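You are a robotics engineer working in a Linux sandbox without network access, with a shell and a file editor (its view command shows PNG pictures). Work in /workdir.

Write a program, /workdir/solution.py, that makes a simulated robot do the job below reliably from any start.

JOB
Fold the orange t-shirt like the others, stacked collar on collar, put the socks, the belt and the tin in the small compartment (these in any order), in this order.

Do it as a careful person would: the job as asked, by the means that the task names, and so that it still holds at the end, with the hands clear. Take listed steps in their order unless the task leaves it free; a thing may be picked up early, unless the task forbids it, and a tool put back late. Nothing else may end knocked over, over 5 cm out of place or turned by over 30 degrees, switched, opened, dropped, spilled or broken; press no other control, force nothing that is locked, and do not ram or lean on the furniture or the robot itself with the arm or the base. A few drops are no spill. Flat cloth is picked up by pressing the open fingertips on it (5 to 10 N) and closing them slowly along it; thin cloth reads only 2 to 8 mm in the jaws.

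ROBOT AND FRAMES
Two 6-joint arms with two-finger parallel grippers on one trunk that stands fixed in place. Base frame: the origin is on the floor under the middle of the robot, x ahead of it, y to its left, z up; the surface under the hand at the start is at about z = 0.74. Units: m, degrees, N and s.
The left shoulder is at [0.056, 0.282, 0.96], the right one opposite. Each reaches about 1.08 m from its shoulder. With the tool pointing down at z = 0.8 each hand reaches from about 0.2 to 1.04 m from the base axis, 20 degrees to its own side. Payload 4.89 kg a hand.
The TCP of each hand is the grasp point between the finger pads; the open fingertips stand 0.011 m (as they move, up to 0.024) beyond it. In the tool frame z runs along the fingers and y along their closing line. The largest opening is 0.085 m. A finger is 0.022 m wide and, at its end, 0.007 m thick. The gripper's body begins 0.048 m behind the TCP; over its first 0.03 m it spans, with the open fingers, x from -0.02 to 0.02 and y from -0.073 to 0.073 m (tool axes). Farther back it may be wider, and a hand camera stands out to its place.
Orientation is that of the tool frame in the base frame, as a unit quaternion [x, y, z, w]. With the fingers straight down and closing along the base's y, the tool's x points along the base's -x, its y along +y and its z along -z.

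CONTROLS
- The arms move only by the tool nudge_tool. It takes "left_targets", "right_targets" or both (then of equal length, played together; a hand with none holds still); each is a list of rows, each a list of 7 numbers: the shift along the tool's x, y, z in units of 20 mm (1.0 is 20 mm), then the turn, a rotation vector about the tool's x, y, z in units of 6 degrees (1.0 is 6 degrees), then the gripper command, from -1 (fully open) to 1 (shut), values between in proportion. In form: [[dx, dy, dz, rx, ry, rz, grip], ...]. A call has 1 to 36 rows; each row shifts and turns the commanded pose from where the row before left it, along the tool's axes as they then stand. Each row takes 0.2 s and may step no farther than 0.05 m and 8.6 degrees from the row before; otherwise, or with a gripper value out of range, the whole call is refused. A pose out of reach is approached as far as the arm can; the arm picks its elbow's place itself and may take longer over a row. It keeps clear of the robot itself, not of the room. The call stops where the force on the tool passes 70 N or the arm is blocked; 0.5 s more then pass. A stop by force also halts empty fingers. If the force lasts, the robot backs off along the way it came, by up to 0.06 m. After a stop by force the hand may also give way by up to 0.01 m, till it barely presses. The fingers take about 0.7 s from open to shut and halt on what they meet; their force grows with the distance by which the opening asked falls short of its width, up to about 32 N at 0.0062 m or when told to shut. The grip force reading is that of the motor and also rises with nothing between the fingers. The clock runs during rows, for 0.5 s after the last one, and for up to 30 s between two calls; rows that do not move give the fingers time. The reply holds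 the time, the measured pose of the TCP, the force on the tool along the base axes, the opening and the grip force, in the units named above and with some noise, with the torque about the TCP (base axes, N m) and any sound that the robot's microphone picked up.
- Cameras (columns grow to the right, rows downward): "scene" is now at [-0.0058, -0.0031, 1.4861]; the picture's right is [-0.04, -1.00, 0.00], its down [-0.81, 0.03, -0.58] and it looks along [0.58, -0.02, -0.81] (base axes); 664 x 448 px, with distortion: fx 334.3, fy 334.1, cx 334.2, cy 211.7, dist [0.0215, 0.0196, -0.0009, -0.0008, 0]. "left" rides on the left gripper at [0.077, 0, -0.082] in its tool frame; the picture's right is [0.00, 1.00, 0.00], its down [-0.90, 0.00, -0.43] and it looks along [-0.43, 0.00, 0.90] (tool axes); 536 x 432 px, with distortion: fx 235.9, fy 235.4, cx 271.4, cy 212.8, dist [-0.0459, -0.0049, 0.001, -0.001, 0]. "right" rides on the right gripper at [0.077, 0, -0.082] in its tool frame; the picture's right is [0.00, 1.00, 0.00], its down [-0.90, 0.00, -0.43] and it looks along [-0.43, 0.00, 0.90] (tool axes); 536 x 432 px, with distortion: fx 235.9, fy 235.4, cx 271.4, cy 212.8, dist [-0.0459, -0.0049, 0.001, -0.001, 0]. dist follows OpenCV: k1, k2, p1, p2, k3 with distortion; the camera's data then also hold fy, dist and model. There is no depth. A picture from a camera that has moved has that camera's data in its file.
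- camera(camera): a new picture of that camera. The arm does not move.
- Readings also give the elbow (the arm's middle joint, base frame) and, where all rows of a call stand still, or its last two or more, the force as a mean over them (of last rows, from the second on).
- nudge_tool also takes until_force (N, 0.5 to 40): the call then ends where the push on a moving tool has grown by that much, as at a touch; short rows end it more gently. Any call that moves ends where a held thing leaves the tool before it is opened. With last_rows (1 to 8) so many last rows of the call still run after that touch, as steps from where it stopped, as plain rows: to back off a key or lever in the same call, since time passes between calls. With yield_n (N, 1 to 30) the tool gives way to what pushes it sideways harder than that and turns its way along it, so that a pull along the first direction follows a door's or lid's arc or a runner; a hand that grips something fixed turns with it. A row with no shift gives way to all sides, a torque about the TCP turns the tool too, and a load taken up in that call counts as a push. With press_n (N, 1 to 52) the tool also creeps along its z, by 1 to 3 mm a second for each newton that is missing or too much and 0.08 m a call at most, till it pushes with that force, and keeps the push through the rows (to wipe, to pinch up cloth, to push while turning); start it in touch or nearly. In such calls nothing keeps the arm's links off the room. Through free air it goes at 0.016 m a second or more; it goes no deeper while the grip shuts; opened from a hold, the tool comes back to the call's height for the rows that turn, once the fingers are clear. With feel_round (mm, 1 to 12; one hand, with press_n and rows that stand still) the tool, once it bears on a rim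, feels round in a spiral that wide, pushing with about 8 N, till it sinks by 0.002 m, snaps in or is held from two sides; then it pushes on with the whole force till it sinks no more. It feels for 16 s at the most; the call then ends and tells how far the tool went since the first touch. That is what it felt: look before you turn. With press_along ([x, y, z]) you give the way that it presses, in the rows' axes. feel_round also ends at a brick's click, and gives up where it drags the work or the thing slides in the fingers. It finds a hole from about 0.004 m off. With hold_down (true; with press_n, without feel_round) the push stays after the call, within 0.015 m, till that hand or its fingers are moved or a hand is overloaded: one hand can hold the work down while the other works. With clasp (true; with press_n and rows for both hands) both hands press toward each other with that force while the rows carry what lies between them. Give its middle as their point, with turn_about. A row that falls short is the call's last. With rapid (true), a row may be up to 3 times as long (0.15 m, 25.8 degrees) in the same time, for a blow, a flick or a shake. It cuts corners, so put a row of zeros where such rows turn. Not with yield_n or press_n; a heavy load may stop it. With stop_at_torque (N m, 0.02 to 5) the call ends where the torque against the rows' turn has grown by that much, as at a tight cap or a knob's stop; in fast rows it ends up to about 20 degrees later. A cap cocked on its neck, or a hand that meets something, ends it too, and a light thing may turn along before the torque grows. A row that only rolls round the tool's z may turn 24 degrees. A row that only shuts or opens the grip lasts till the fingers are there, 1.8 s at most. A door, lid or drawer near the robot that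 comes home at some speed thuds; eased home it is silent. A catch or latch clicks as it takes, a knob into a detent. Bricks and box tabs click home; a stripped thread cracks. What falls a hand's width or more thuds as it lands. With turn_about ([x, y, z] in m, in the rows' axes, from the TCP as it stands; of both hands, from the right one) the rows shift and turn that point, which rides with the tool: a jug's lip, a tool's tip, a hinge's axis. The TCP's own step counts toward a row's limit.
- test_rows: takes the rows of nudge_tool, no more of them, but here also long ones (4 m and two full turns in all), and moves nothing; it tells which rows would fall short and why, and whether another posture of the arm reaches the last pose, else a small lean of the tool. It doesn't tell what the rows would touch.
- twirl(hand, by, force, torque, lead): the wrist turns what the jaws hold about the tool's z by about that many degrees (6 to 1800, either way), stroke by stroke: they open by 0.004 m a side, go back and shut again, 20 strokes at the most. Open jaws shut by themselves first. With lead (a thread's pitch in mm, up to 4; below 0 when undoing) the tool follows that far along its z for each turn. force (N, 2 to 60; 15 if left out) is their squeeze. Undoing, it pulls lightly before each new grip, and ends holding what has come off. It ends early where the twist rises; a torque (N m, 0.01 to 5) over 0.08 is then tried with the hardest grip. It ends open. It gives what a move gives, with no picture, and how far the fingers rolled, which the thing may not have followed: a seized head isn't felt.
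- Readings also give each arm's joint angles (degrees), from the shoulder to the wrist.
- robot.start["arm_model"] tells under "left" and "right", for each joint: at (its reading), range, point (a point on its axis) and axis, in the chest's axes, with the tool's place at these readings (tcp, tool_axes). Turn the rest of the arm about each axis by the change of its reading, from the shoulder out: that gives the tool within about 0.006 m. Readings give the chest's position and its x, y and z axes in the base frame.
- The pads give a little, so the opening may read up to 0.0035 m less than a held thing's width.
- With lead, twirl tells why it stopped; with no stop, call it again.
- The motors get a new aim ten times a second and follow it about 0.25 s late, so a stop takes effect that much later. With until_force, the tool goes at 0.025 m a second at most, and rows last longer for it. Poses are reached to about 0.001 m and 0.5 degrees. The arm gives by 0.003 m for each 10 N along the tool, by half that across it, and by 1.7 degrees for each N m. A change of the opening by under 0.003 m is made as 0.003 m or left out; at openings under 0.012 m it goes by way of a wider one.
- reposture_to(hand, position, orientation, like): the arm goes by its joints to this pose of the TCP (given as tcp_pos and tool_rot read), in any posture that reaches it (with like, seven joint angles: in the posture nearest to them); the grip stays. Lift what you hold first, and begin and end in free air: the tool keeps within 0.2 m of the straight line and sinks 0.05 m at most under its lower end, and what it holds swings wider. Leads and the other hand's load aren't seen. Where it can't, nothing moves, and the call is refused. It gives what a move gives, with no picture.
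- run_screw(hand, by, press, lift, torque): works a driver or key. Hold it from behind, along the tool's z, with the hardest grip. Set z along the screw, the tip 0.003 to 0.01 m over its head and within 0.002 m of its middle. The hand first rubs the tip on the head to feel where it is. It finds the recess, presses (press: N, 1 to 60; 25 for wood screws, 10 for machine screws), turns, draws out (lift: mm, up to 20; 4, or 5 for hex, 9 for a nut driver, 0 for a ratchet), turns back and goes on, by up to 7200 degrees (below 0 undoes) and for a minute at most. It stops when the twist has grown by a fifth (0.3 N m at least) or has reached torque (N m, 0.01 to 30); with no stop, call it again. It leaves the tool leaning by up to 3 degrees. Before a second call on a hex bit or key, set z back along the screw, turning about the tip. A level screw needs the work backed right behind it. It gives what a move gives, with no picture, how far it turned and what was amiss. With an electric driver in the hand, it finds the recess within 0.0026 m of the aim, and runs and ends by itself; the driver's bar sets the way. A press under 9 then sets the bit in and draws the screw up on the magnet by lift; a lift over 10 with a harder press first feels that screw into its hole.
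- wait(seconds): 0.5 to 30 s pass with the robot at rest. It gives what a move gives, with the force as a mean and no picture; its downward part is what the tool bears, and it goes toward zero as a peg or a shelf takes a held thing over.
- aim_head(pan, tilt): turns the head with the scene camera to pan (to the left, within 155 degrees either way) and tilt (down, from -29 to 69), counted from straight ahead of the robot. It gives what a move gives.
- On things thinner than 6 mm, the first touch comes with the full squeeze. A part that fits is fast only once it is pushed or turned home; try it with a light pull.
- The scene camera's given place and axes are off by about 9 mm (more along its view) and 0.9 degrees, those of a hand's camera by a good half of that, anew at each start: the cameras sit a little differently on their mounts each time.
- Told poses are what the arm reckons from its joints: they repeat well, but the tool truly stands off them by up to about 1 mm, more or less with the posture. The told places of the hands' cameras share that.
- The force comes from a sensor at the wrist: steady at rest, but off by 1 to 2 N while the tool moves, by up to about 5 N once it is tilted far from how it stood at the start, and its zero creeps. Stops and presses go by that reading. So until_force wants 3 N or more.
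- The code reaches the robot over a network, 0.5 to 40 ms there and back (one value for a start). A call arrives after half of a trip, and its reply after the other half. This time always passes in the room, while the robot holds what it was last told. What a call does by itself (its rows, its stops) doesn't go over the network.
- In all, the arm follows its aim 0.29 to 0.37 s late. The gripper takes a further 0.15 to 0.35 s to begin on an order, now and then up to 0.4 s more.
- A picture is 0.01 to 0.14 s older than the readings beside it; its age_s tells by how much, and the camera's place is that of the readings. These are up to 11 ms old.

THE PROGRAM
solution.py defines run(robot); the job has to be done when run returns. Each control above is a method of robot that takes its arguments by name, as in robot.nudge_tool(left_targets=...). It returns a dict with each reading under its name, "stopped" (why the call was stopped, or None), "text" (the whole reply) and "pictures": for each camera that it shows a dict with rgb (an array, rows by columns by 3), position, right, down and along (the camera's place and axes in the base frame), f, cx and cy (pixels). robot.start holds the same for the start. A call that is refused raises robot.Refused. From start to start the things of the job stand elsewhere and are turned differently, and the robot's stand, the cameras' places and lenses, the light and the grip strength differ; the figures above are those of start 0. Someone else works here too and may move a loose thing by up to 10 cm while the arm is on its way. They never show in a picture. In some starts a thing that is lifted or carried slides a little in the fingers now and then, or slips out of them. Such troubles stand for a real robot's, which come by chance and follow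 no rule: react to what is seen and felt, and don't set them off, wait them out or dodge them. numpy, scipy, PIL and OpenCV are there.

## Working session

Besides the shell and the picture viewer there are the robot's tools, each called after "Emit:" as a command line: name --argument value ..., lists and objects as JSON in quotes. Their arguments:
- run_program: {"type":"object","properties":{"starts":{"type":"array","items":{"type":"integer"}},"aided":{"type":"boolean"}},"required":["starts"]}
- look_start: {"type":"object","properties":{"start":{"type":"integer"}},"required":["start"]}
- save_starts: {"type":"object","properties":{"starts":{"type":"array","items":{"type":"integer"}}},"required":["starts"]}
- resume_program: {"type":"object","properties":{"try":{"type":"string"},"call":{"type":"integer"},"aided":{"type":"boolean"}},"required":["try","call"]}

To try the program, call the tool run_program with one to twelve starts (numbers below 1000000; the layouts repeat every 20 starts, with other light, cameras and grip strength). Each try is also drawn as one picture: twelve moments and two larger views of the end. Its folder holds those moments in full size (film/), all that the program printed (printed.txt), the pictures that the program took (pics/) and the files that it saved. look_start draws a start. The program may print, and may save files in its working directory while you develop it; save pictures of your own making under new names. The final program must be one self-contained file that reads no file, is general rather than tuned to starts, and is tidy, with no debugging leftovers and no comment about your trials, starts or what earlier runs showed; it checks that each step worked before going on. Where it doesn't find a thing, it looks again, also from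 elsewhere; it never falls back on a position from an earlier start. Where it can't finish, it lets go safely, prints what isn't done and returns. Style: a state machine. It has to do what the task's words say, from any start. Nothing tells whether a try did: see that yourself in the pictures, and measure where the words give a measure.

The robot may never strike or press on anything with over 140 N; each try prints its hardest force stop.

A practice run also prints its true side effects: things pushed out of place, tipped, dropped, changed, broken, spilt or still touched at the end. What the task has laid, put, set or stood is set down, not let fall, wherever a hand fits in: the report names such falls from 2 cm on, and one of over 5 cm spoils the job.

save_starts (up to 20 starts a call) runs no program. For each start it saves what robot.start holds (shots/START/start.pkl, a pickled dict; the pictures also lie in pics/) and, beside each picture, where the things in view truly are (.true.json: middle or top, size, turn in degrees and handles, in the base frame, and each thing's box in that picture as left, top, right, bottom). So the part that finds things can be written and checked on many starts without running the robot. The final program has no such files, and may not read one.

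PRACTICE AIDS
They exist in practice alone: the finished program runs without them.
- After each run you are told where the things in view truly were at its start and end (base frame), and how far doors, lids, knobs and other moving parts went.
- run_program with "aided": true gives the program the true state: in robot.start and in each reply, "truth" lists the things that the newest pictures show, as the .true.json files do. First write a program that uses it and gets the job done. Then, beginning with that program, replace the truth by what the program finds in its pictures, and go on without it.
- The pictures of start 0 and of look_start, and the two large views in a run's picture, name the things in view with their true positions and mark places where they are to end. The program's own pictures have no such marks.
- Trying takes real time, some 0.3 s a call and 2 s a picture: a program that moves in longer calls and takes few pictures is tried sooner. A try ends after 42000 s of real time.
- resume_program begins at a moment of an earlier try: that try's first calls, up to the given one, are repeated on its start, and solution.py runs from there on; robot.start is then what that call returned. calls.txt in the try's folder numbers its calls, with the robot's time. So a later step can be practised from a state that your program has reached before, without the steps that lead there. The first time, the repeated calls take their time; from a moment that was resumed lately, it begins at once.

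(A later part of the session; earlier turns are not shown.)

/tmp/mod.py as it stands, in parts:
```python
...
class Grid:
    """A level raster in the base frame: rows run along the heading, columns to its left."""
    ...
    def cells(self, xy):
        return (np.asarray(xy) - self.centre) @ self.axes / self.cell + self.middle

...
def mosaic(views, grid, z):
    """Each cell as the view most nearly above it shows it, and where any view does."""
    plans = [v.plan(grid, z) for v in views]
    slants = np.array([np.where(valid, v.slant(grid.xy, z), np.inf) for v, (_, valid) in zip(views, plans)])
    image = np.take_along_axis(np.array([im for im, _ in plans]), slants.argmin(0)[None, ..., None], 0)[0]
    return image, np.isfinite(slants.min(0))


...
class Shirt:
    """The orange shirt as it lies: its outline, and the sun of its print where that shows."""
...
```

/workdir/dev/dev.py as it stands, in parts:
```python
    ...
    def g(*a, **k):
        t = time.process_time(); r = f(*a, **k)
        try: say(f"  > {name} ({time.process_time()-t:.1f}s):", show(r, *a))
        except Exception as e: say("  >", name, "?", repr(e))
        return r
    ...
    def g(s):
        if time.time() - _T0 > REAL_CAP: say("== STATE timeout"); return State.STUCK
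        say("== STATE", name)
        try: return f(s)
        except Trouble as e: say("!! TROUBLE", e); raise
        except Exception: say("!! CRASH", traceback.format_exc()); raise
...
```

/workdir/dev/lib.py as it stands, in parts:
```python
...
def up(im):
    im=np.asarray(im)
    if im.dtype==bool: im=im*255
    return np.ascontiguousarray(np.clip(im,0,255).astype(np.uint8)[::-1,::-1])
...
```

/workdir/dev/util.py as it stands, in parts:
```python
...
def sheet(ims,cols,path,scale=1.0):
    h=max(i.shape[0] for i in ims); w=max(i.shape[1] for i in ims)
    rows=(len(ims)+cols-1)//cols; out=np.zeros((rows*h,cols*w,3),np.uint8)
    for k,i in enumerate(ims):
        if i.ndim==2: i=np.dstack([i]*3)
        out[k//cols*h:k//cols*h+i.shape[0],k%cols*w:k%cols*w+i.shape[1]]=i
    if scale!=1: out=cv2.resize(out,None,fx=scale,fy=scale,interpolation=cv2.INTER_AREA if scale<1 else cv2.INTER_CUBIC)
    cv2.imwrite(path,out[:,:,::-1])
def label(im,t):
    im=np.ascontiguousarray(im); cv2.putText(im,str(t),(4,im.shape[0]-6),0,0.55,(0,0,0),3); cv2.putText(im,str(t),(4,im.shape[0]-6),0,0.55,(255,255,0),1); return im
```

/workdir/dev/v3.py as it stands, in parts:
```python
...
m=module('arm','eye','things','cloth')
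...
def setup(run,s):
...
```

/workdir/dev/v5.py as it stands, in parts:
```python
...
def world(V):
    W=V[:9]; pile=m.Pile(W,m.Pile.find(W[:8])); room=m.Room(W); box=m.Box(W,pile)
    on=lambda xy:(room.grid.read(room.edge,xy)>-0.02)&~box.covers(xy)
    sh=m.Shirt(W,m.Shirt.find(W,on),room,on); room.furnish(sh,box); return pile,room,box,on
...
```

```bash
cd /workdir/dev; cat seq.sh; ./seq.sh 016 120 117; cat v4.py v5.py v3.py; cat dev.py
```

```text
#!/bin/bash
r=$1; shift
for s in "$@"; do echo -n "$s: "; grep "== STATE\|!!" /workdir/runs/${r}_start$s/log.txt | sed 's/== STATE //; s/!! TROUBLE /!/; s/check_side/cs/; s/fold_side/FOLD/; s/inspect/i/; s/check_items/ci/' | cut -c1-24 | tr '\n' ' '; echo; done
120: survey open i open i open i spread i FOLD cs FOLD cs stack check_stack restack check_stack 
117: survey open i spread i FOLD cs FOLD cs FOLD cs stack check_stack restack !a pinch did not hold th check_stack 
"""v4.py run starts: final packets from a run without log (two last side views of check_stack)"""
from lib import *
m=module('arm','eye','things','cloth')
def allviews(run,s):
    V,c=views(m,run,s); V=[v for v in V]; m.balance(V[:8]); m.calibrate(V[:9]); return V
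def stackviews(V,p):
    c=np.array(p['centre'][:2]); out=[]
    for v in V[9:]:
        pl,ax=v.told
        if v.hand=='left' and m.norm(pl[:2]-c)<0.15 and abs(ax[0]@np.r_[m.unit(m.nearest(p['yaw']+90,0,180)),0])>0.95 and abs(pl[2]-1.1555)<0.004: out.append(v)
    return out[-2:]
if __name__=='__main__':
    run=sys.argv[1]; ims=[]; half=0.16
    for s in sys.argv[2:]:
        V=allviews(run,s); p=truth(int(s))['folded t-shirt']; W=stackviews(V,p)
        if len(W)<2: print(s,'no stack views'); continue
        yaw=m.nearest(p['yaw']+90,0,180); g=m.Grid(p['centre'],(half,half),half/160,yaw); im,_=m.mosaic(W,g,0.80)
        im=np.uint8(np.clip(im,0,255)); a=np.int32(g.middle-np.array([0.1145,0.0945])/g.cell); b=np.int32(g.middle+np.array([0.1145,0.0945])/g.cell); cv2.rectangle(im,tuple(a[::-1].tolist()),tuple(b[::-1].tolist()),(0,0,255),1)
        room=m.Room(V[:9]); sh=m.Shirt(W,np.array(p['centre'][:2]),room,lambda xy:m.norm(xy-p['centre'][:2])<0.2,0.796,0.25)
        r=(sh.ring-p['centre'][:2])@m.turned(yaw); size=np.array([0.229,0.189])
        print(s,'back,right | front,left | size',np.int32(np.round(1000*np.array([r.min(0)+size/2,r.max(0)-size/2,np.ptp(r,axis=0)-size]))).tolist(),'sun',sh.sun is not None and np.int32(1000*(sh.sun-p['centre'][:2])@m.turned(yaw)))
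        ims.append(label(up(im),s))
    sheet(ims,4,'/tmp/a.png')
"""v5.py run half start[:from-to]...: plan views of each observe() of a run without log"""
from v4 import *
def observes(V):
    out=[]
    for a,b in zip(V[9:],V[10:]):
        if a.hand=='left' and b.hand=='right' and b.n==a.n+1 and a.told[0][2]>1.12 and abs(a.told[1][0][0])>0.9: out.append([a,b])
    return out
def world(V):
    W=V[:9]; pile=m.Pile(W,m.Pile.find(W[:8])); room=m.Room(W); box=m.Box(W,pile)
    on=lambda xy:(room.grid.read(room.edge,xy)>-0.02)&~box.covers(xy)
    sh=m.Shirt(W,m.Shirt.find(W,on),room,on); room.furnish(sh,box); return pile,room,box,on
if __name__=='__main__':
    run,half=sys.argv[1],float(sys.argv[2]); ims=[]
    for a in sys.argv[3:]:
        s,_,rng=a.partition(':'); V=allviews(run,s); pile,room,box,on=world(V); O=observes(V)
        T=[l.split() for l in open(f'/workdir/runs/{run}_start{s}/calls.txt')]
        lo,hi=map(int,rng.split('-')) if rng else (0,99)
        for k,W in list(enumerate(O))[lo:hi]:
            c=m.Shirt.find(W,on)
            if c is None: continue
            sh=m.Shirt(W,c,room,on); g=m.Grid(c,(half,half),half/125); im,_=m.mosaic(W,g,0.743); im=np.uint8(np.clip(im,0,255))
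            if sh.found:
                cv2.polylines(im,[np.int32(g.cells(sh.ring)[:,::-1])],True,(0,0,255)); h=sh.hem()
                for p in ([] if h is None else h): cv2.circle(im,tuple(np.int32(g.cells(p))[::-1].tolist()),3,(255,0,255),-1)
            ims.append(label(up(im),f"{s}:{k} n{W[0].n} {T[min(len(T)-1,W[0].n-2)][1]}s"))
    sheet(ims,5,'/tmp/a.png')
"""v3.py run state starts... : plan views of the pictures taken in the given state (first occurrence(s))"""
from lib import *
import re
m=module('arm','eye','things','cloth')
def parse(run,s):
    L=open(f'/workdir/runs/{run}_start{s}/log.txt').read().splitlines(); S=[]
    for l in L:
        if l.startswith('== STATE'): S.append(dict(name=l.split()[-1],pics=[],lines=[],truth=None))
        elif S:
            S[-1]['lines'].append(l); k=re.match(r'\[\s*(\d+)\] camera (\w+)',l)
            if k: S[-1]['pics'].append((int(k[1]),k[2]))
            if 'TRUTH orange' in l: S[-1]['truth']=eval(l.split('t-shirt ')[1])
    return S
def setup(run,s):
    V,c=views(m,run,s); S=parse(run,s)
    files=sorted(glob.glob(f'/workdir/runs/{run}_start{s}/pics/*.png')); files=[f for f in files if not os.path.basename(f).startswith('000')]
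    k=0
    for st in S:
        st['views']=[]
        for n,cam in st['pics']:
            f=files[k]; k+=1; assert f.endswith(cam+'.png'),(f,cam); v=m.View(pic(f),c.get(cam) or m.Camera()); v.file=f; st['views'].append(v)
    W=S[0]['views']; m.balance(W[:8]); m.calibrate(W[:9])
    return S
if __name__=='__main__':
    run,state,half=sys.argv[1],sys.argv[2],float(sys.argv[3]); ims=[]
    for s in sys.argv[4:]:
        S=setup(run,s); T=truth(int(s)); last=None
        for i,st in enumerate(S):
            last=st['truth'] or last
            if st['name'] in state.split(',') and st['views']:
                if st['name']=='check_stack':
                    p=T['folded t-shirt']; g=m.Grid(p['centre'],(half,half),half/150,m.nearest(p['yaw']+90,0,180)); im,_=m.mosaic(st['views'][:2],g,0.80)
                    im=np.uint8(np.clip(im,0,255)); a=np.int32(g.middle-np.array([0.1145,0.0945])/g.cell); b=np.int32(g.middle+np.array([0.1145,0.0945])/g.cell); cv2.rectangle(im,tuple(a[::-1].tolist()),tuple(b[::-1].tolist()),(0,0,255),1)
                else:
                    g=m.Grid(last['centre'],(half,half),half/130); im,_=m.mosaic(st['views'][:2],g,0.743)
                ims.append(label(up(im),f"{s}:{i}{st['name'][:8]}"))
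    sheet(ims,4 if 'stack' in state else 5,'/tmp/a.png')


# ================================================================ dev only: logging and variants
import os, time, traceback
START = int(os.getcwd().split("start")[-1])
REAL_CAP = 6600
_LOG = open("log.txt", "a"); _T0 = time.time(); _N = [0]
np.set_printoptions(precision=3, suppress=True, linewidth=250)
def say(*a): print(*a, file=_LOG, flush=True)
_call = Body.call
def _logged(s, control, **kw):
    r = _call(s, control, **kw); _N[0] += 1
    if control == "camera":
        say(f"[{_N[0]:3d}] camera {kw['camera']}")
        for t in r.get("truth") or []:
            if t["name"] in ("orange t-shirt", "socks", "belt", "tin", "gift box"):
                k = {a: b for a, b in t.items() if a in ("centre", "corners", "top_z", "own_corners", "lies_open", "neck", "yaw", "tilt")}
                if _last.get(t["name"]) != k: say("   TRUTH", t["name"], k)
                _last[t["name"]] = k
    else:
        n = len(kw.get("left_targets") or kw.get("right_targets") or [])
        st = s.stance()
        say(f"[{_N[0]:3d}] t={s.reading['time_s']:.1f} real={time.time()-_T0:.0f} n={n} {[k for k in kw if 'targets' not in k]} stop={r.get('stopped')} m={margin(stepped([st, st]), s.room):.3f}",
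            *[f"| {h[0]} {st[h][:3]} {np.round(st[h][3:6])} F{np.round(s.force(h),1)} w={s.width(h)*1000:.1f}" for h in HANDS])
    return r
_last = {}
Body.call = _logged
def _wrap(owner, name, show):
    f = owner[name] if isinstance(owner, dict) else getattr(owner, name)
    def g(*a, **k):
        t = time.process_time(); r = f(*a, **k)
        try: say(f"  > {name} ({time.process_time()-t:.1f}s):", show(r, *a))
        except Exception as e: say("  >", name, "?", repr(e))
        return r
    if isinstance(owner, dict): owner[name] = g
    else: setattr(owner, name, g)
def _state(name):
    f = getattr(Job, name)
    def g(s):
        if time.time() - _T0 > REAL_CAP: say("== STATE timeout"); return State.STUCK
        say("== STATE", name)
        try: return f(s)
        except Trouble as e: say("!! TROUBLE", e); raise
        except Exception: say("!! CRASH", traceback.format_exc()); raise
    setattr(Job, name, g)
for _s in RULES: _state(_s.name.lower())
Spine.bulge = lambda s, side: (s.extents[side] - s.edge(side, s.stations)).max()
def _spine(p):
    return p and f"origin {p.origin} yaw {p.yaw:.1f} top {p.top:.3f} len {p.length:.3f} L {p.extents[1][::3]} R {p.extents[-1][::3]} max {p.extents[1].max():.3f} {p.extents[-1].max():.3f} bulge {p.bulge(1):.3f} {p.bulge(-1):.3f}"
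def _assess(r, s):
    c = s.shirt.hem()
    return f"{r} area {s.shirt.area:.3f} cut {s.shirt.cut} sun {s.shirt.sun} off {s.sun_offset:.3f} hem {None if c is None else (c.ravel(), round(float(norm(c[1]-c[0])),3), round(heading(c[1]-c[0])+90))} {_spine(s.spine)}"
def _misfit(s):
    rim = (s.shirt.ring - s.pile.centre) @ turned(s.pile.yaw); size = np.array([s.pile.length, s.pile.width])
    return np.ravel([rim.min(0) + size / 2, rim.max(0) - size / 2, np.ptp(rim, axis=0) - size])
G = globals()
_wrap(Job, "assess", _assess)
_wrap(Job, "check_side", lambda r, s: f"{r} {_spine(s.spine)}")
_wrap(Job, "check_stack", lambda r, s: f"{r} misfit(min,max,size) {_misfit(s)}")
_wrap(Job, "survey", lambda r, s: f"pile {s.pile.centre} {s.pile.yaw:.1f} {s.pile.length:.3f} {s.pile.width:.3f} {s.pile.top:.3f} box {s.box.far} {s.box.yaw:.1f} {s.box.width:.3f} {s.box.depth:.3f} {s.box.contrast:.2f}")
_wrap(Job, "find_items", lambda r, *a: {n: f"{i.centre} {i.length:.3f}x{i.width:.3f} {i.yaw:.0f}" for n, i in r.items()})
_wrap(Box, "track", lambda r, s, v: f"{r} {s.contrast:.2f} {s.far} {s.yaw:.1f}")
_wrap(Shirt, "still_at", lambda r, *a: round(r, 2))
_wrap(G, "shows_print", lambda r, *a: round(r, 4))
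_wrap(G, "calibrate", lambda r, *a: round(r, 4))
_wrap(G, "best_place", lambda r, room, shape, yaws, cost: f"{r} room {room.room_for_cloth(r[0] + shape @ turned(r[1]).T):.3f} cost {cost(*r):.3f}")
_finish = Job.finish
def _side_views(s):
    say("== STATE finish")
    try:
        p = s.pile
        s.body.look({"left": pose(p.centre - 0.13 * unit(p.yaw + 90), 0.865, p.yaw + 90, unit(p.yaw + 90) * 25), "right": pose((0.5, -0.45), 1.06, 0, gap=FULL)}, ["left"])
    except Exception as e: say("side view failed", repr(e))
    _finish(s)
Job.finish = _side_views
```

```bash
cd /workdir/dev; python3 v3.py 016 survey,inspect,check_side 0.3 120 117 2>&1 | tail -3; grep -h "assess\|check_side\|shows_print\|STATE" ../runs/016_start120/log.txt | cut -c1-330; grep -h "assess\|check_side\|shows_print\|STATE" ../runs/016_start117/log.txt | cut -c1-330
```

```text
    g=m.Grid(last['centre'],(half,half),half/130); im,_=m.mosaic(st['views'][:2],g,0.743)
             ~~~~^^^^^^^^^^
TypeError: 'NoneType' object is not subscriptable
== STATE survey
  > assess (0.0s): State.OPEN area 0.026 cut False sun None off 0.000 hem None None
== STATE open
  > shows_print (0.0s): 0.0
== STATE inspect
  > assess (0.0s): State.OPEN area 0.054 cut False sun [ 0.299 -0.071] off 0.000 hem None None
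== STATE open
  > shows_print (0.0s): 0.0
== STATE inspect
  > assess (0.0s): State.OPEN area 0.102 cut False sun [0.458 0.091] off 0.000 hem None None
== STATE open
  > shows_print (0.0s): 0.0
== STATE inspect
  > assess (0.2s): State.SPREAD area 0.106 cut False sun [ 0.543 -0.068] off -0.020 hem (array([ 0.301,  0.132,  0.257, -0.159]), 0.294, -9) origin [ 0.546 -0.048] yaw -7.4 top 0.075 len 0.358 L [0.147 0.148 0.145 0.142 0.139 0.134 0.127 0.147] R [0.146 0.145 0.145 0.154 0.168 0.173 0.202 0.194] max 0.150 0.202 bulge 0.015 0.021
== STATE spread
== STATE inspect
  > assess (0.2s): State.FOLD_SIDE area 0.130 cut False sun [ 0.534 -0.04 ] off -0.000 hem (array([ 0.257,  0.122,  0.255, -0.18 ]), 0.302, 0) origin [ 0.534 -0.04 ] yaw -2.3 top 0.127 len 0.408 L [0.153 0.155 0.157 0.157 0.156 0.163 0.178 0.176] R [0.155 0.159 0.161 0.162 0.16  0.181 0.176 0.181] max 0.181 0.186 bulge 0.012 0.0
== STATE fold_side
== STATE check_side
  > check_side (0.5s): State.FOLD_SIDE origin [ 0.538 -0.026] yaw -2.5 top 0.123 len 0.418 L [0.075 0.079 0.079 0.081 0.081 0.08  0.079 0.079] R [0.155 0.159 0.161 0.161 0.161 0.193 0.188 0.189] max 0.082 0.196 bulge 0.002 0.017
== STATE fold_side
== STATE check_side
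  > check_side (0.8s): State.STACK origin [ 0.538 -0.029] yaw -3.2 top 0.124 len 0.431 L [0.082 0.084 0.085 0.084 0.084 0.083 0.08  0.079] R [0.081 0.085 0.085 0.085 0.082 0.081 0.081 0.08 ] max 0.085 0.085 bulge 0.002 0.002
== STATE stack
== STATE check_stack
== STATE restack
== STATE check_stack
== STATE survey
  > assess (0.0s): State.OPEN area 0.027 cut False sun None off 0.000 hem None None
== STATE open
  > shows_print (0.0s): 0.0
== STATE inspect
  > assess (0.1s): State.SPREAD area 0.108 cut False sun [0.687 0.082] off 0.000 hem (array([ 0.541, -0.203,  0.852, -0.193]), 0.311, 92) origin [0.687 0.082] yaw 92.1 top 0.038 len 0.326 L [0.157 0.16  0.161 0.161 0.161 0.161 0.164 0.185] R [0.159 0.162 0.164 0.163 0.162 0.163 0.173 0.239] max 0.187 0.244 bulge 0.018 0.067
== STATE spread
== STATE inspect
  > assess (0.2s): State.FOLD_SIDE area 0.139 cut False sun [ 0.739 -0.017] off 0.008 hem (array([ 0.454,  0.147,  0.453, -0.178]), 0.325, 0) origin [ 0.738 -0.025] yaw -1.9 top 0.123 len 0.412 L [0.165 0.167 0.166 0.168 0.167 0.19  0.214 0.198] R [0.161 0.161 0.16  0.158 0.157 0.195 0.186 0.175] max 0.231 0.202 bulge 0.044 0.03
== STATE fold_side
== STATE check_side
  > check_side (0.5s): State.FOLD_SIDE origin [ 0.747 -0.006] yaw -2.8 top 0.116 len 0.429 L [0.073 0.081 0.08  0.08  0.08  0.085 0.087 0.077] R [0.158 0.161 0.161 0.159 0.16  0.2   0.197 0.186] max 0.087 0.209 bulge 0.006 0.034
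== STATE fold_side
== STATE check_side
  > check_side (0.6s): State.FOLD_SIDE origin [ 0.749 -0.008] yaw -1.8 top 0.112 len 0.428 L [0.082 0.081 0.081 0.08  0.081 0.109 0.134 0.112] R [0.078 0.079 0.077 0.076 0.076 0.075 0.075 0.074] max 0.134 0.079 bulge 0.027 0.001
== STATE fold_side
== STATE check_side
  > check_side (0.5s): State.STACK origin [ 0.739 -0.005] yaw -1.9 top 0.123 len 0.430 L [0.08  0.082 0.079 0.079 0.078 0.084 0.085 0.075] R [0.08  0.081 0.081 0.081 0.08  0.08  0.079 0.079] max 0.087 0.081 bulge 0.007 0.001
== STATE stack
== STATE check_stack
== STATE restack
== STATE check_stack
```

```bash
cd /workdir/dev; python3 v5.py 016 0.33 120 117 2>&1 | tail -3
```

```text
(no output)
```

View /tmp/a.png

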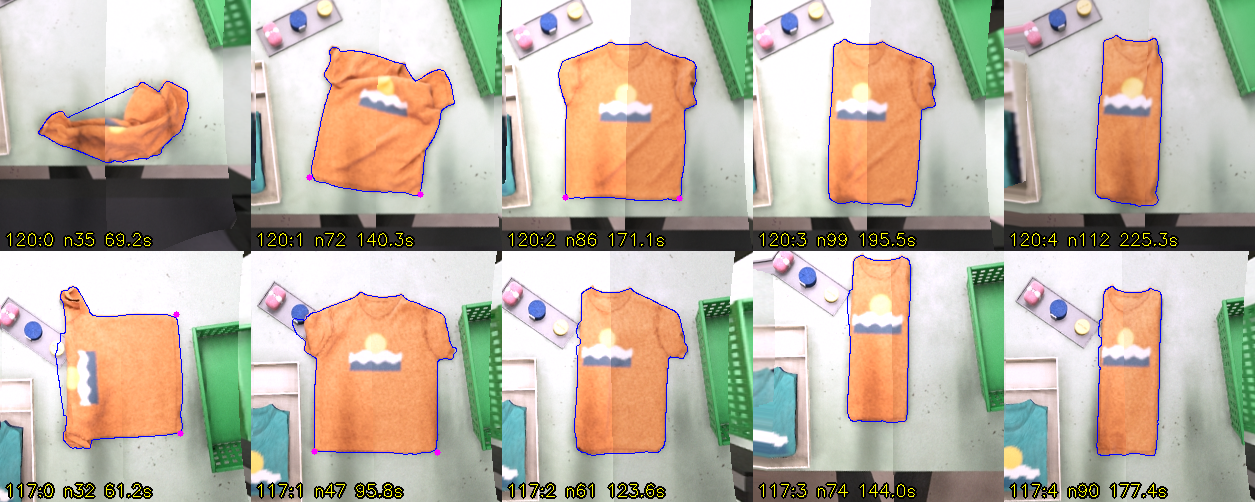

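```bash
cd /workdir/dev; grep -n "STATE\|camera" ../runs/016_start117/log.txt | sed -n 28,60p | cut -c1-100; cat > t33.py <<'E'
from v3 import *
from v5 import world
S=setup('016','117'); V=S[0]['views']; pile,room,box,on=world(V)
cs=[st for st in S if st['name']=='check_side']; ims=[]
for st in cs:
    W=st['views']; print(len(W))
    for n in range(2,len(W)+1,2):
        c=np.array([0.66,0.0]); sh=m.Shirt(W[:n],c,room,on); g=m.Grid(c,(0.3,0.3),0.0015); im,_=m.mosaic(W[:n],g,0.743); im=np.uint8(np.clip(im,0,255))
        cv2.polylines(im,[np.int32(g.cells(sh.ring)[:,::-1])],True,(0,0,255)); ims.append(label(up(im),f"{n} cut {sh.cut}"))
sheet(ims,3,'/tmp/a.png')
E
python3 t33.py
```

```text
72:[ 49] camera left
73:[ 50] camera right
75:== STATE fold_side
77:[ 52] camera left
78:[ 53] camera right
86:== STATE check_side
88:[ 60] camera left
89:[ 61] camera right
91:== STATE fold_side
93:[ 63] camera left
94:[ 64] camera right
104:== STATE check_side
106:[ 73] camera left
107:[ 74] camera right
109:== STATE stack
111:[ 76] camera left
114:[ 78] camera left
115:[ 79] camera right
123:== STATE check_stack
125:[ 86] camera left
128:[ 88] camera left
130:[ 90] camera left
133:[ 92] camera left
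134:== STATE restack
144:== STATE check_stack
146:[102] camera left
149:[104] camera left
151:[106] camera left
154:[108] camera left
2
2
2
```

View /tmp/a.png

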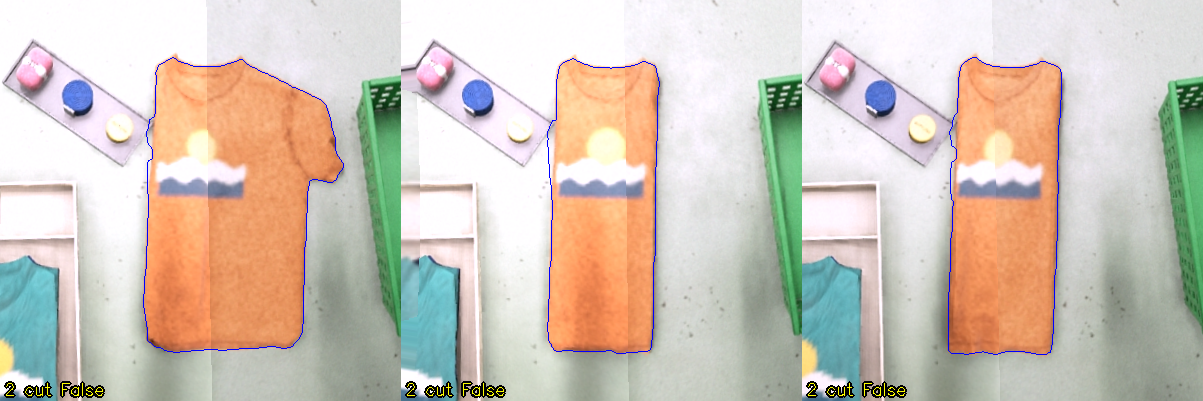

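```bash
cd /workdir/dev; cat things.py eye.py
```

```text
# ---------------------------------------------------------------- the table and what stands on it

def mosaic(views, grid, z):
    """Each cell as the view most nearly above it shows it, and where any view does."""
    plans = [v.plan(grid, z) for v in views]
    slants = np.array([np.where(valid, v.slant(grid.xy, z), np.inf) for v, (_, valid) in zip(views, plans)])
    image = np.take_along_axis(np.array([im for im, _ in plans]), slants.argmin(0)[None, ..., None], 0)[0]
    return image, np.isfinite(slants.min(0))


def level_of(views, grid, region, levels):
    """The height at which the views agree best on a region."""
    def agreement(z):
        marks = []
        for view in views:
            image, valid = view.plan(grid, z)
            logs = np.log(image + 10)
            marks.append((cv2.GaussianBlur(logs, (0, 0), 1.0) - cv2.GaussianBlur(logs, (0, 0), 3.0), valid & region))
        pairs = [(a[p & q].ravel(), b[p & q].ravel()) for i, (a, p) in enumerate(marks) for b, q in marks[:i]]
        return sum(a @ b for a, b in pairs) / (sum(np.sqrt((a @ a) * (b @ b)) for a, b in pairs) + 1e-9)
    return float(levels[np.argmax(ndimage.gaussian_filter1d([agreement(z) for z in levels], 1.0, mode="nearest"))])


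def crossing(places, values, level):
    """Where values first fall through a level, or None."""
    k = np.flatnonzero((values[:-1] >= level) & (values[1:] < level))
    return np.interp(level, values[[k[0] + 1, k[0]]], places[[k[0] + 1, k[0]]]) if len(k) else None


def is_yellow(image):
    red, blue = tint(image, 0.7)
    return (blue < -0.16) & (red > -0.08) & (red < -0.62 * blue) & (image[..., 0] > 70)


def is_pink(image):
    red, blue = tint(image, 0.7)
    return (red > 0.24) & (blue > 0.12) & (image[..., 0] > 50)


def is_blue(image):
    red, blue = tint(image, 0.7)
    return (blue > 0.36) & (red < 0.05) & (image[..., 2] > 35)


def is_teal(image):
    red, blue = tint(image, 0.7)
    return (red < -0.26) & (blue > -0.15) & (blue < 0.32) & (image[..., 1] > 35)


class Pile:
    """The top shirt of the pile: centre, heading of its collar, length, width and height."""
    ROUNDING = 0.008        # how far its rounded edges and its highest crease stand beyond what is seen

    def __init__(self, views, centre):
        grid = Grid(centre, (0.17, 0.17), 0.002)
        near = norm(grid.xy - centre) < 0.135
        image, seen = mosaic(views, grid, TABLE + 0.04)
        sun = largest(is_yellow(image) & seen & (norm(grid.xy - centre) < 0.09))
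        if not sun.any():
            raise Trouble("the pile's top shirt shows no print")
        level = level_of(views, grid, norm(grid.xy - grid.xy[sun].mean(0)) < 0.055, TABLE + np.arange(0.01, 0.1, 0.002))
        image, valid = min(views, key=lambda v: v.slant(centre) + 9 * (1 - v.plan(grid, level)[1][near].mean())).plan(grid, level)
        cloth = largest(opened(is_teal(image) & valid, 1))
        hull = cv2.convexHull(np.float32(grid.xy[cloth]))[:, 0]
        inside = cv2.fillPoly(np.zeros(grid.shape, np.uint8), [np.int32(grid.cells(hull)[:, ::-1])], 1) > 0
        sun = grid.xy[largest(is_yellow(image) & inside)].mean(0)
        yaw = nearest(cv2.minAreaRect(hull)[2], heading(grid.xy[inside].mean(0) - sun), 90)
        u, v = ((grid.xy[inside] - centre) @ turned(yaw)).T
        bands = [np.abs(u - u.mean() - k) < 0.004 for k in np.linspace(-0.07, 0.07, 15)]
        slope, middle = np.polyfit([u[b].mean() for b in bands], [v[b].mean() for b in bands], 1)
        along = (u.min() + u.max()) / 2
        self.centre = centre + turned(yaw) @ [along, middle + slope * along]
        self.yaw = nearest(yaw + np.degrees(np.arctan(slope)), 0)
        self.length, self.width = np.array([np.ptp(u), np.ptp(v - slope * u)]) + grid.cell + self.ROUNDING
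        self.top = level + self.ROUNDING

    @staticmethod
    def find(views):
        """Roughly where the pile is, or None."""
        grid = Grid((0.62, 0.05), (0.45, 0.75), 0.005)
        image, seen = mosaic(views, grid, TABLE + 0.04)
        cloth = ndimage.binary_fill_holes(closed(largest(opened(is_teal(image) & seen, 2)), 8))
        return grid.xy[cloth].mean(0) if 0.02 < cloth.sum() * grid.cell ** 2 < 0.08 else None


class Box:
    """The box round the pile: the middle of its far rim, its heading, its size and its small compartment's depth."""
    FAINT = 0.15            # rims of less contrast than this are not the box's

    def __init__(self, views, pile):
        self.pile = pile
        grid = Grid(pile.centre + unit(pile.yaw) * (pile.length / 2 + 0.046), (0.065, 0.14), 0.002, pile.yaw)
        self.rim = level_of(views, grid, np.ones(grid.shape, bool), TABLE + np.arange(0.016, 0.08, 0.002))
        self.contrast, self.far, self.yaw, self.width, self.depth = self.fit(
            views, grid.centre + unit(pile.yaw) * 0.05, pile.yaw,
            pile.width + np.arange(0.012, 0.09, 0.001), np.arange(0.055, 0.11, 0.001))
        self.length = (self.far - pile.centre) @ unit(self.yaw) + pile.length / 2 + 0.021

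    def track(self, views):
        """Finds the box again; if it has been moved, the pile goes with it. Returns whether it was seen."""
        size = np.array([self.width]), np.array([self.depth])
        places = Grid(self.far, (0.1, 0.1), 0.05).xy.reshape(-1, 2)
        rough = max((self.fit(views, place, self.yaw, *size) for place in places), key=lambda f: f[0])
        self.contrast, far, yaw = self.fit(views, *rough[1:3], *size)[:3]
        if self.contrast >= self.FAINT and (norm(far - self.far) > 0.004 or abs(yaw - self.yaw) > 1.5):
            self.pile.centre = far + turned(yaw) @ self.local(self.pile.centre)
            self.pile.yaw += yaw - self.yaw
            self.far, self.yaw = far, yaw
        return self.contrast >= self.FAINT

    def fit(self, views, far, yaw, widths, depths):
        """The rims are thin bright lines that all views show in the same place."""
        grid = Grid(far - unit(yaw) * 0.05, (0.11, 0.19), 0.0015, yaw)
        lines, count = np.zeros(grid.shape), np.zeros(grid.shape)
        for view in views:
            image, valid = view.plan(grid, self.rim)
            grey = np.log(image[..., 0] + 20)
            lines += valid * np.clip(cv2.GaussianBlur(grey, (0, 0), 1.0) - cv2.GaussianBlur(grey, (0, 0), 3.0), -0.1, 0.1)
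            count += valid
        lines /= np.maximum(count, 1)
        moves, fits = np.arange(-0.03, 0.03, 0.001)[:, None], []
        us, vs = np.arange(-0.15, 0.05, 0.001), np.arange(-0.18, 0.18, 0.001)
        for angle in yaw + np.arange(-7, 7.1, 0.5):
            axes = turned(angle)
            along, across = (grid.read(lines, far + np.stack(np.broadcast_arrays(*uv), -1) @ axes.T).mean(1) for uv in (
                (us[:, None], np.linspace(-0.09, 0.09, 30)), (np.linspace(-0.11, -0.01, 20), vs[:, None])))
            ends = np.interp(moves, us, along) + np.interp(moves - depths, us, along)
            sides = np.interp(moves + widths / 2, vs, across) + np.interp(moves - widths / 2, vs, across)
            (u, deep), (v, wide) = (np.unravel_index(np.argmax(x), x.shape) for x in (ends, sides))
            fits.append((ends.max() + sides.max(), far + axes @ [moves[u, 0], moves[v, 0]], angle, widths[wide], depths[deep]))
        return max(fits, key=lambda f: f[0])

    def local(self, xy):
        return (xy - self.far) @ turned(self.yaw)

    def covers(self, xy, extra=0.0):
        u, v = np.moveaxis(self.local(xy), -1, 0)
        return (u < extra) & (u > -self.length - extra) & (np.abs(v) < self.width / 2 + extra)

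    def slot(self, across):
        """A place on the middle line of the small compartment."""
        return self.far + turned(self.yaw) @ [-self.depth / 2, across]

    def holds(self, xy):
        """Whether places are within the small compartment."""
        u, v = np.moveaxis(self.local(xy), -1, 0)
        return (u < 0) & (u > -self.depth) & (np.abs(v) < self.width / 2)

    def free_slot(self, items):
        """The middle of the longest stretch of the small compartment that these items leave free."""
        taken = sorted(tuple(self.local(item.centre)[1] + np.array([-0.5, 0.5]) * item.length) for item in items)
        ends = np.r_[-self.width / 2, np.ravel(taken), self.width / 2].reshape(-1, 2)
        return self.slot(ends[np.argmax(np.diff(ends))].mean())


class Room:
    """The table's free surface and the heights of the things on it."""
    LEVELS = np.array([0.0, 0.035, 0.07, 0.1])

    def __init__(self, views):
        self.grid = grid = Grid((0.62, 0.08), (0.55, 0.85), 0.005)
        self.empty = []
        for level in self.LEVELS:
            plans = [v.plan(grid, TABLE + level) for v in views]
            self.empty.append(np.any([is_table(im, 0.6) & valid for im, valid in plans], 0))
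        bare = largest(opened(closed(self.empty[0], 1), 3))
        corners = cv2.boxPoints(cv2.minAreaRect(np.float32(np.argwhere(bare)[:, ::-1])))
        self.table = cv2.fillPoly(np.zeros(grid.shape, np.uint8), [np.int32(np.round(corners))], 1) > 0
        self.gaps = []
        self.edge = self.distance(~self.table)

    def distance(self, mask):
        """Signed distance (m) from a mask."""
        if not mask.any():
            return np.ones(mask.shape)
        return (ndimage.distance_transform_edt(~mask) - ndimage.distance_transform_edt(mask)) * self.grid.cell

    def furnish(self, shirt, box):
        grid = self.grid
        boxed = box.covers(grid.xy, 0.003)
        rest = (self.edge > 0.02) & ~closed(self.empty[0], 1) & ~box.covers(grid.xy, 0.012)
        rest = opened(rest & ~grown(shirt.covers(grid.xy), 5), 3)
        solid = [grown(rest, 3) & ~closed(empty, 1) for empty in self.empty[1:]]
        layers = [rest | boxed, opened(solid[0], 2) | boxed] + [opened(s, 4) for s in solid[1:]]
        self.gaps = [self.distance(layer) for layer in layers]

    def hides(self, view, xy, z):
        """Where things may stand between a view and points at a height."""
        eye = view.placed()[0]
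        hidden = np.zeros(xy.shape[:-1], bool)
        for gap, level in zip(self.gaps, TABLE + self.LEVELS):
            if level > z:
                hidden |= self.grid.read(gap, xy + (eye[:2] - xy) * (level - z) / (eye[2] - z)) < 0.02
        return hidden

    def room_for_cloth(self, xy):
        """Least distance of points (last but one axis) from the things and from the table's edge."""
        cells = np.clip(np.int32(self.grid.cells(xy) + 0.5), 0, np.array(self.grid.shape) - 1)
        return np.minimum(self.gaps[0], self.edge + 0.005)[cells[..., 0], cells[..., 1]].min(-1)

    def room_for_hand(self, hand, poses):
        """Least distance of a hand from the things, over its poses."""
        centres, radii = ARMS[hand].balls(poses)
        centres, radii = centres[:, -HAND_BALLS:], radii[-HAND_BALLS:]
        return min((np.hypot(np.maximum(self.grid.read(gap, centres[..., :2]), 0),
                             np.maximum(centres[..., 2] - TABLE - level - 0.008, 0)) - radii).min()
                   for gap, level in zip(self.gaps, self.LEVELS))


ITEMS = {"socks": is_pink, "belt": is_blue, "tin": is_yellow}


class Item:
    """A small thing as seen from above: centre, the heading of its length, length and width."""
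    HEIGHT = 0.02

    def __init__(self, points):
        hull = cv2.convexHull(np.float32(points))[:, 0]
        self.yaw = heading(np.linalg.eigh(np.cov(points.T))[1][:, 1])
        local = hull @ turned(self.yaw)
        self.centre = turned(self.yaw) @ (local.min(0) + local.max(0)) / 2
        self.length, self.width = np.ptp(local, axis=0)

    @staticmethod
    def find(name, views, grid, allowed):
        """The thing of that name within the allowed cells of a grid, or None."""
        image, seen = mosaic(views, grid, TABLE + Item.HEIGHT)
        mask = ITEMS[name](image) & seen & allowed
        labels, count = ndimage.label(closed(opened(mask, 1), round(0.008 / grid.cell)))
        patches = sorted((grid.xy[labels == k] for k in range(1, count + 1)), key=len, reverse=True)
        for points in patches:
            if len(points) * grid.cell ** 2 > 0.0004:
                item = Item(points)
                if item.length < 0.1:
                    return item
        return None


# ---------------------------------------------------------------- cameras

class Grid:
    """A level raster in the base frame: rows run along the heading, columns to its left."""

    def __init__(self, centre, reach, cell, yaw=0.0):
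        self.cell, self.axes, self.centre = cell, turned(yaw), np.array(centre[:2], float)
        self.middle = np.round(np.array(reach) / cell)
        self.u, self.v = (np.arange(-m, m + 1) * cell for m in self.middle)
        self.xy = self.centre + np.stack(np.meshgrid(self.u, self.v, indexing="ij"), -1) @ self.axes.T
        self.shape = self.xy.shape[:2]

    def world(self, cells):
        return self.centre + (np.asarray(cells) - self.middle) * self.cell @ self.axes.T

    def cells(self, xy):
        return (np.asarray(xy) - self.centre) @ self.axes / self.cell + self.middle

    def read(self, image, xy):
        return ndimage.map_coordinates(image, np.moveaxis(self.cells(xy), -1, 0), order=1, mode="nearest")


class Camera:
    """What is learnt about a hand's camera: how it sits on its mount, and how it renders the table."""

    def __init__(self):
        self.mount = np.zeros(6)
        self.white = np.ones(3)


class View:
    """A picture of a hand's camera, taken with the fingers open."""
    FINGERS = np.array([(0, 298), (88, 288), (158, 236), (209, 236), (207, 300), (197, 346), (345, 346),
                        (333, 300), (331, 236), (384, 236), (452, 288), (536, 298), (536, 432), (0, 432)])

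    def __init__(self, picture, camera):
        self.camera = camera
        self.rgb = np.asarray(picture["rgb"], np.float32)
        self.told = np.array(picture["position"]), np.array([picture[k] for k in ("right", "down", "along")])
        self.lens = np.array([[picture["f"], 0, picture["cx"]], [0, picture.get("fy", picture["f"]), picture["cy"]],
                              [0, 0, 1.0]])
        self.dist = np.array(picture.get("dist", np.zeros(5)), float)
        self.open = np.ones(self.rgb.shape[:2], np.uint8)
        cv2.fillPoly(self.open, [self.FINGERS], 0)

    def placed(self):
        place, axes = self.told
        mount = self.camera.mount
        return place + mount[:3] @ axes, Rotation.from_rotvec(mount[3:]).as_matrix() @ axes

    def pixels(self, xy, z):
        place, axes = self.placed()
        c = (xy - place[:2]) @ axes[:, :2].T + (z - place[2]) * axes[:, 2]
        depth = np.maximum(c[..., 2], 1e-3)
        x, y = c[..., 0] / depth, c[..., 1] / depth
        r2 = np.minimum(x * x + y * y, 3.0)
        k1, k2, p1, p2, k3 = self.dist
        gain = 1 + r2 * (k1 + r2 * (k2 + r2 * k3))
        bent = np.stack([x * gain + 2 * p1 * x * y + p2 * (r2 + 2 * x * x),
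                         y * gain + p1 * (r2 + 2 * y * y) + 2 * p2 * x * y], -1)
        bent[r2 >= 3.0] = -9.0
        return (bent * self.lens.diagonal()[:2] + self.lens[:2, 2]).astype(np.float32)

    def rays(self, pixels):
        flat = cv2.undistortPoints(np.asarray(pixels, float).reshape(-1, 1, 2), self.lens, self.dist)[:, 0]
        return np.c_[flat, np.ones(len(flat))]

    def meet(self, rays, z):
        place, axes = self.placed()
        ways = rays @ axes
        return place[:2] + ways[:, :2] * (z - place[2]) / ways[:, 2:]

    def plan(self, grid, z):
        """The picture laid on a level grid, balanced so that the table is grey, and where it is valid."""
        uv = self.pixels(grid.xy, z)
        image = cv2.remap(self.rgb, uv[..., 0], uv[..., 1], cv2.INTER_LINEAR, borderMode=cv2.BORDER_REPLICATE)
        valid = cv2.remap(self.open, uv[..., 0], uv[..., 1], cv2.INTER_NEAREST) > 0
        return image / self.camera.white.astype(np.float32), valid

    def slant(self, xy, z=TABLE):
        place = self.placed()[0]
        return norm(xy - place[:2]) / (place[2] - z)


def tint(image, blur=0.0):
    """Red and blue against green, as logarithms: both are 0 on the table."""
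    if blur:
        image = cv2.GaussianBlur(image, (0, 0), blur)
    logs = np.log(image + 6.0)
    return logs[..., 0] - logs[..., 1], logs[..., 2] - logs[..., 1]


def disc(radius):
    return cv2.getStructuringElement(cv2.MORPH_ELLIPSE, (2 * radius + 1,) * 2)


def opened(mask, radius):
    return cv2.morphologyEx(mask.astype(np.uint8), cv2.MORPH_OPEN, disc(radius)) > 0


def closed(mask, radius):
    return cv2.morphologyEx(mask.astype(np.uint8), cv2.MORPH_CLOSE, disc(radius)) > 0


def grown(mask, radius):
    return cv2.dilate(mask.astype(np.uint8), disc(radius)) > 0


def largest(mask):
    labels, count = ndimage.label(mask)
    return labels == 1 + np.argmax(np.bincount(labels.ravel())[1:]) if count else mask


def outline(grid, mask):
    """The border of a mask's largest patch, anticlockwise in the base frame."""
    rings = cv2.findContours(mask.astype(np.uint8), cv2.RETR_EXTERNAL, cv2.CHAIN_APPROX_NONE)[0]
    ring = grid.world(max(rings, key=cv2.contourArea)[:, 0, ::-1])
    return ring if cv2.contourArea(np.float32(ring), True) > 0 else ring[::-1]


def is_table(image, blur=1.2):
    red, blue = tint(image, blur)
    return (np.abs(red) < 0.05) & (np.abs(blue) < 0.075) & (image[..., 1] > 40)


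def is_orange(image):
    red, blue = tint(image)
    return (red > 0.28) & (blue < -0.1) & (red - blue > 0.55) & (image[..., 0] > 45)


def balance(views):
    """Takes the commonest pale colour in front of the robot as the table's, for each camera."""
    grid = Grid((0.62, 0.05), (0.27, 0.45), 0.005)
    for camera in {v.camera for v in views}:
        camera.white = np.ones(3)
        plans = [v.plan(grid, TABLE) for v in views if v.camera is camera]
        seen = np.concatenate([cv2.blur(im, (3, 3))[valid] for im, valid in plans])
        seen = seen[(seen[:, 1] > 70) & (seen.max(1) < 250)]
        tints = np.log(seen[:, [0, 2]] + 1) - np.log(seen[:, 1:2] + 1)
        counts, *edges = np.histogram2d(*tints.T, bins=60, range=[(-0.45, 0.45)] * 2)
        peak = np.unravel_index(np.argmax(ndimage.gaussian_filter(counts, 1.2)), counts.shape)
        close = norm(tints - [e[k] + 0.0075 for e, k in zip(edges, peak)]) < 0.04
        red, blue = np.exp(np.median(tints[close], 0))
        camera.white = np.array([red, 1.0, blue])


def table_matches(views, search):
    """Pairs of rays to the same marks on the table, from two views each."""
    grid, half = Grid((0.62, 0.08), (0.42, 0.66), 0.002), 11
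    plans = []
    for view in views:
        image, valid = view.plan(grid, TABLE)
        grey = np.log(image.sum(-1) + 20)
        bare = closed(is_table(image), 3) & valid & (view.slant(grid.xy) < 1.25)
        plans.append((cv2.GaussianBlur(grey, (0, 0), 0.9) - cv2.GaussianBlur(grey, (0, 0), 3.0),
                      ndimage.minimum_filter(bare, 2 * half + 9, mode="constant")))
    found = []
    for i, (first, room) in enumerate(plans):
        for j in range(i + 1, len(plans)):
            second = np.pad(plans[j][0], search)
            marks = cv2.goodFeaturesToTrack(first, 40, 0.02, 14, mask=np.uint8(room & plans[j][1]), blockSize=7)
            pairs = []
            for c, r in [] if marks is None else np.int32(marks[:, 0]):
                fit = cv2.matchTemplate(second[r - half:r + half + 1 + 2 * search, c - half:c + half + 1 + 2 * search],
                                        first[r - half:r + half + 1, c - half:c + half + 1], cv2.TM_CCOEFF_NORMED)
                a, b = np.unravel_index(np.argmax(fit), fit.shape)
                if fit[a, b] > 0.6 and 0 < min(a, b) and max(a, b) < 2 * search:
                    fine = [(p[2] - p[0]) / (2 * (2 * p[1] - p[0] - p[2]) + 1e-9)
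                            for p in (fit[a - 1:a + 2, b], fit[a, b - 1:b + 2])]
                    pairs.append([(r, c), (r + a - search + fine[0], c + b - search + fine[1])])
            if pairs:
                spots = grid.world(np.array(pairs))
                found.append([(v, v.rays(v.pixels(spots[:, k], TABLE))) for k, v in enumerate((views[i], views[j]))])
    return found


def calibrate(views):
    """Fits the cameras' mounts so that the marks on the table coincide in all views. Returns the misfit (m)."""
    cameras = list({v.camera: None for v in views})
    spread = np.tile([0.004, 0.004, 0.007, 0.007, 0.007, 0.007], len(cameras))

    def misfit(mounts, matches):
        for camera, mount in zip(cameras, (mounts * spread).reshape(-1, 6)):
            camera.mount = mount
        gaps = [(a.meet(p, TABLE) - b.meet(q, TABLE)).ravel() / 0.001 for (a, p), (b, q) in matches]
        return np.concatenate(gaps + [0.7 * mounts])

    mounts, left = np.zeros(len(spread)), np.inf
    for search, loss in ((12, "soft_l1"), (4, "cauchy")):
        matches = table_matches(views, search)
        if sum(len(m[0][1]) for m in matches) < 20:
            break
        mounts = least_squares(misfit, mounts, loss=loss, args=(matches,), max_nfev=25).x
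        left = 0.001 * np.median(np.abs(misfit(mounts, matches)))
    return left
```

```bash
cd /workdir/dev; cat > t33.py <<'E'
from v3 import *
from v5 import world
S=setup('016','117'); V=S[0]['views']; pile,room,box,on=world(V)
W=[st for st in S if st['name']=='check_side'][1]['views']; ims=[]
rng=np.random.default_rng(0); A=[]
for k in range(24):
    c=np.array([0.66,-0.03])+rng.uniform(-.01,.01,2); sh=m.Shirt(W,c,room,on); A.append((sh.area,c,sh))
A.sort(key=lambda a:-a[0]); print([round(a[0],4) for a in A])
for a,c,sh in A[:2]+A[-1:]:
    g=m.Grid(c,(0.3,0.3),0.0015); im,_=m.mosaic(W,g,0.743); im=np.uint8(np.clip(im,0,255))
    cv2.polylines(im,[np.int32(g.cells(sh.ring)[:,::-1])],True,(0,0,255)); ims.append(label(up(im),f"{a:.4f}"))
sheet(ims,3,'/tmp/a.png')
E
python3 t33.py; grep -n "survey\|calibrate" ../runs/016_start117/log.txt | cut -c1-250; cat lib.py
```

```text
[np.float64(0.0734), np.float64(0.0734), np.float64(0.0734), np.float64(0.0733), np.float64(0.0733), np.float64(0.0683), np.float64(0.0683), np.float64(0.0683), np.float64(0.0683), np.float64(0.0683), np.float64(0.0683), np.float64(0.0682), np.float64(0.0682), np.float64(0.0682), np.float64(0.0682), np.float64(0.0682), np.float64(0.0682), np.float64(0.0682), np.float64(0.0681), np.float64(0.0681), np.float64(0.0681), np.float64(0.0681), np.float64(0.0681), np.float64(0.068)]
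1:== STATE survey
16:  > calibrate (2.2s): 0.0004
19:  > survey (7.7s): pile [0.466 0.298] 2.9 0.228 0.190 0.788 box [0.682 0.306] 1.4 0.238 0.075 0.29
import glob,json,os,sys,types,cv2,numpy as np
def module(*names):
    m=types.ModuleType('m'); src=''.join(open('/workdir/dev/'+n+'.py').read() for n in names); open('/tmp/mod.py','w').write(src); exec(compile(src,'/tmp/mod.py','exec'),m.__dict__); return m
def pic(f):
    d=json.load(open(f[:-4]+'.json')); d['rgb']=cv2.imread(f)[:,:,::-1].copy(); return d
def views(m,run,s,skip0=True):
    cams={h:m.Camera() for h in m.HANDS}; out=[]
    for f in sorted(glob.glob(f'/workdir/runs/{run}_start{s}/pics/*.png')):
        n,h=os.path.basename(f)[:-4].split('_')
        if h in cams and (n!='000' or not skip0):
            v=m.View(pic(f),cams[h]); v.n=int(n); v.hand=h; out.append(v)
    return out,cams
def truth(s):
    T={}
    for k in (s%20,s%20+20):
      for f in glob.glob(f'/workdir/shots/{k}/pics/*.true.json'):
        for t in json.load(open(f))['things']:
            n=t['name']
            if n=='folded t-shirt' and t['centre'][2]<0.77: continue
            T.setdefault(n,t)
    return T
def up(im):
    im=np.asarray(im)
    if im.dtype==bool: im=im*255
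    return np.ascontiguousarray(np.clip(im,0,255).astype(np.uint8)[::-1,::-1])
from util import sheet,label
SURVEY=[62,69,78,70,72,77,71,73,75,67,76,61]
np.set_printoptions(precision=3,suppress=True,linewidth=200)
```

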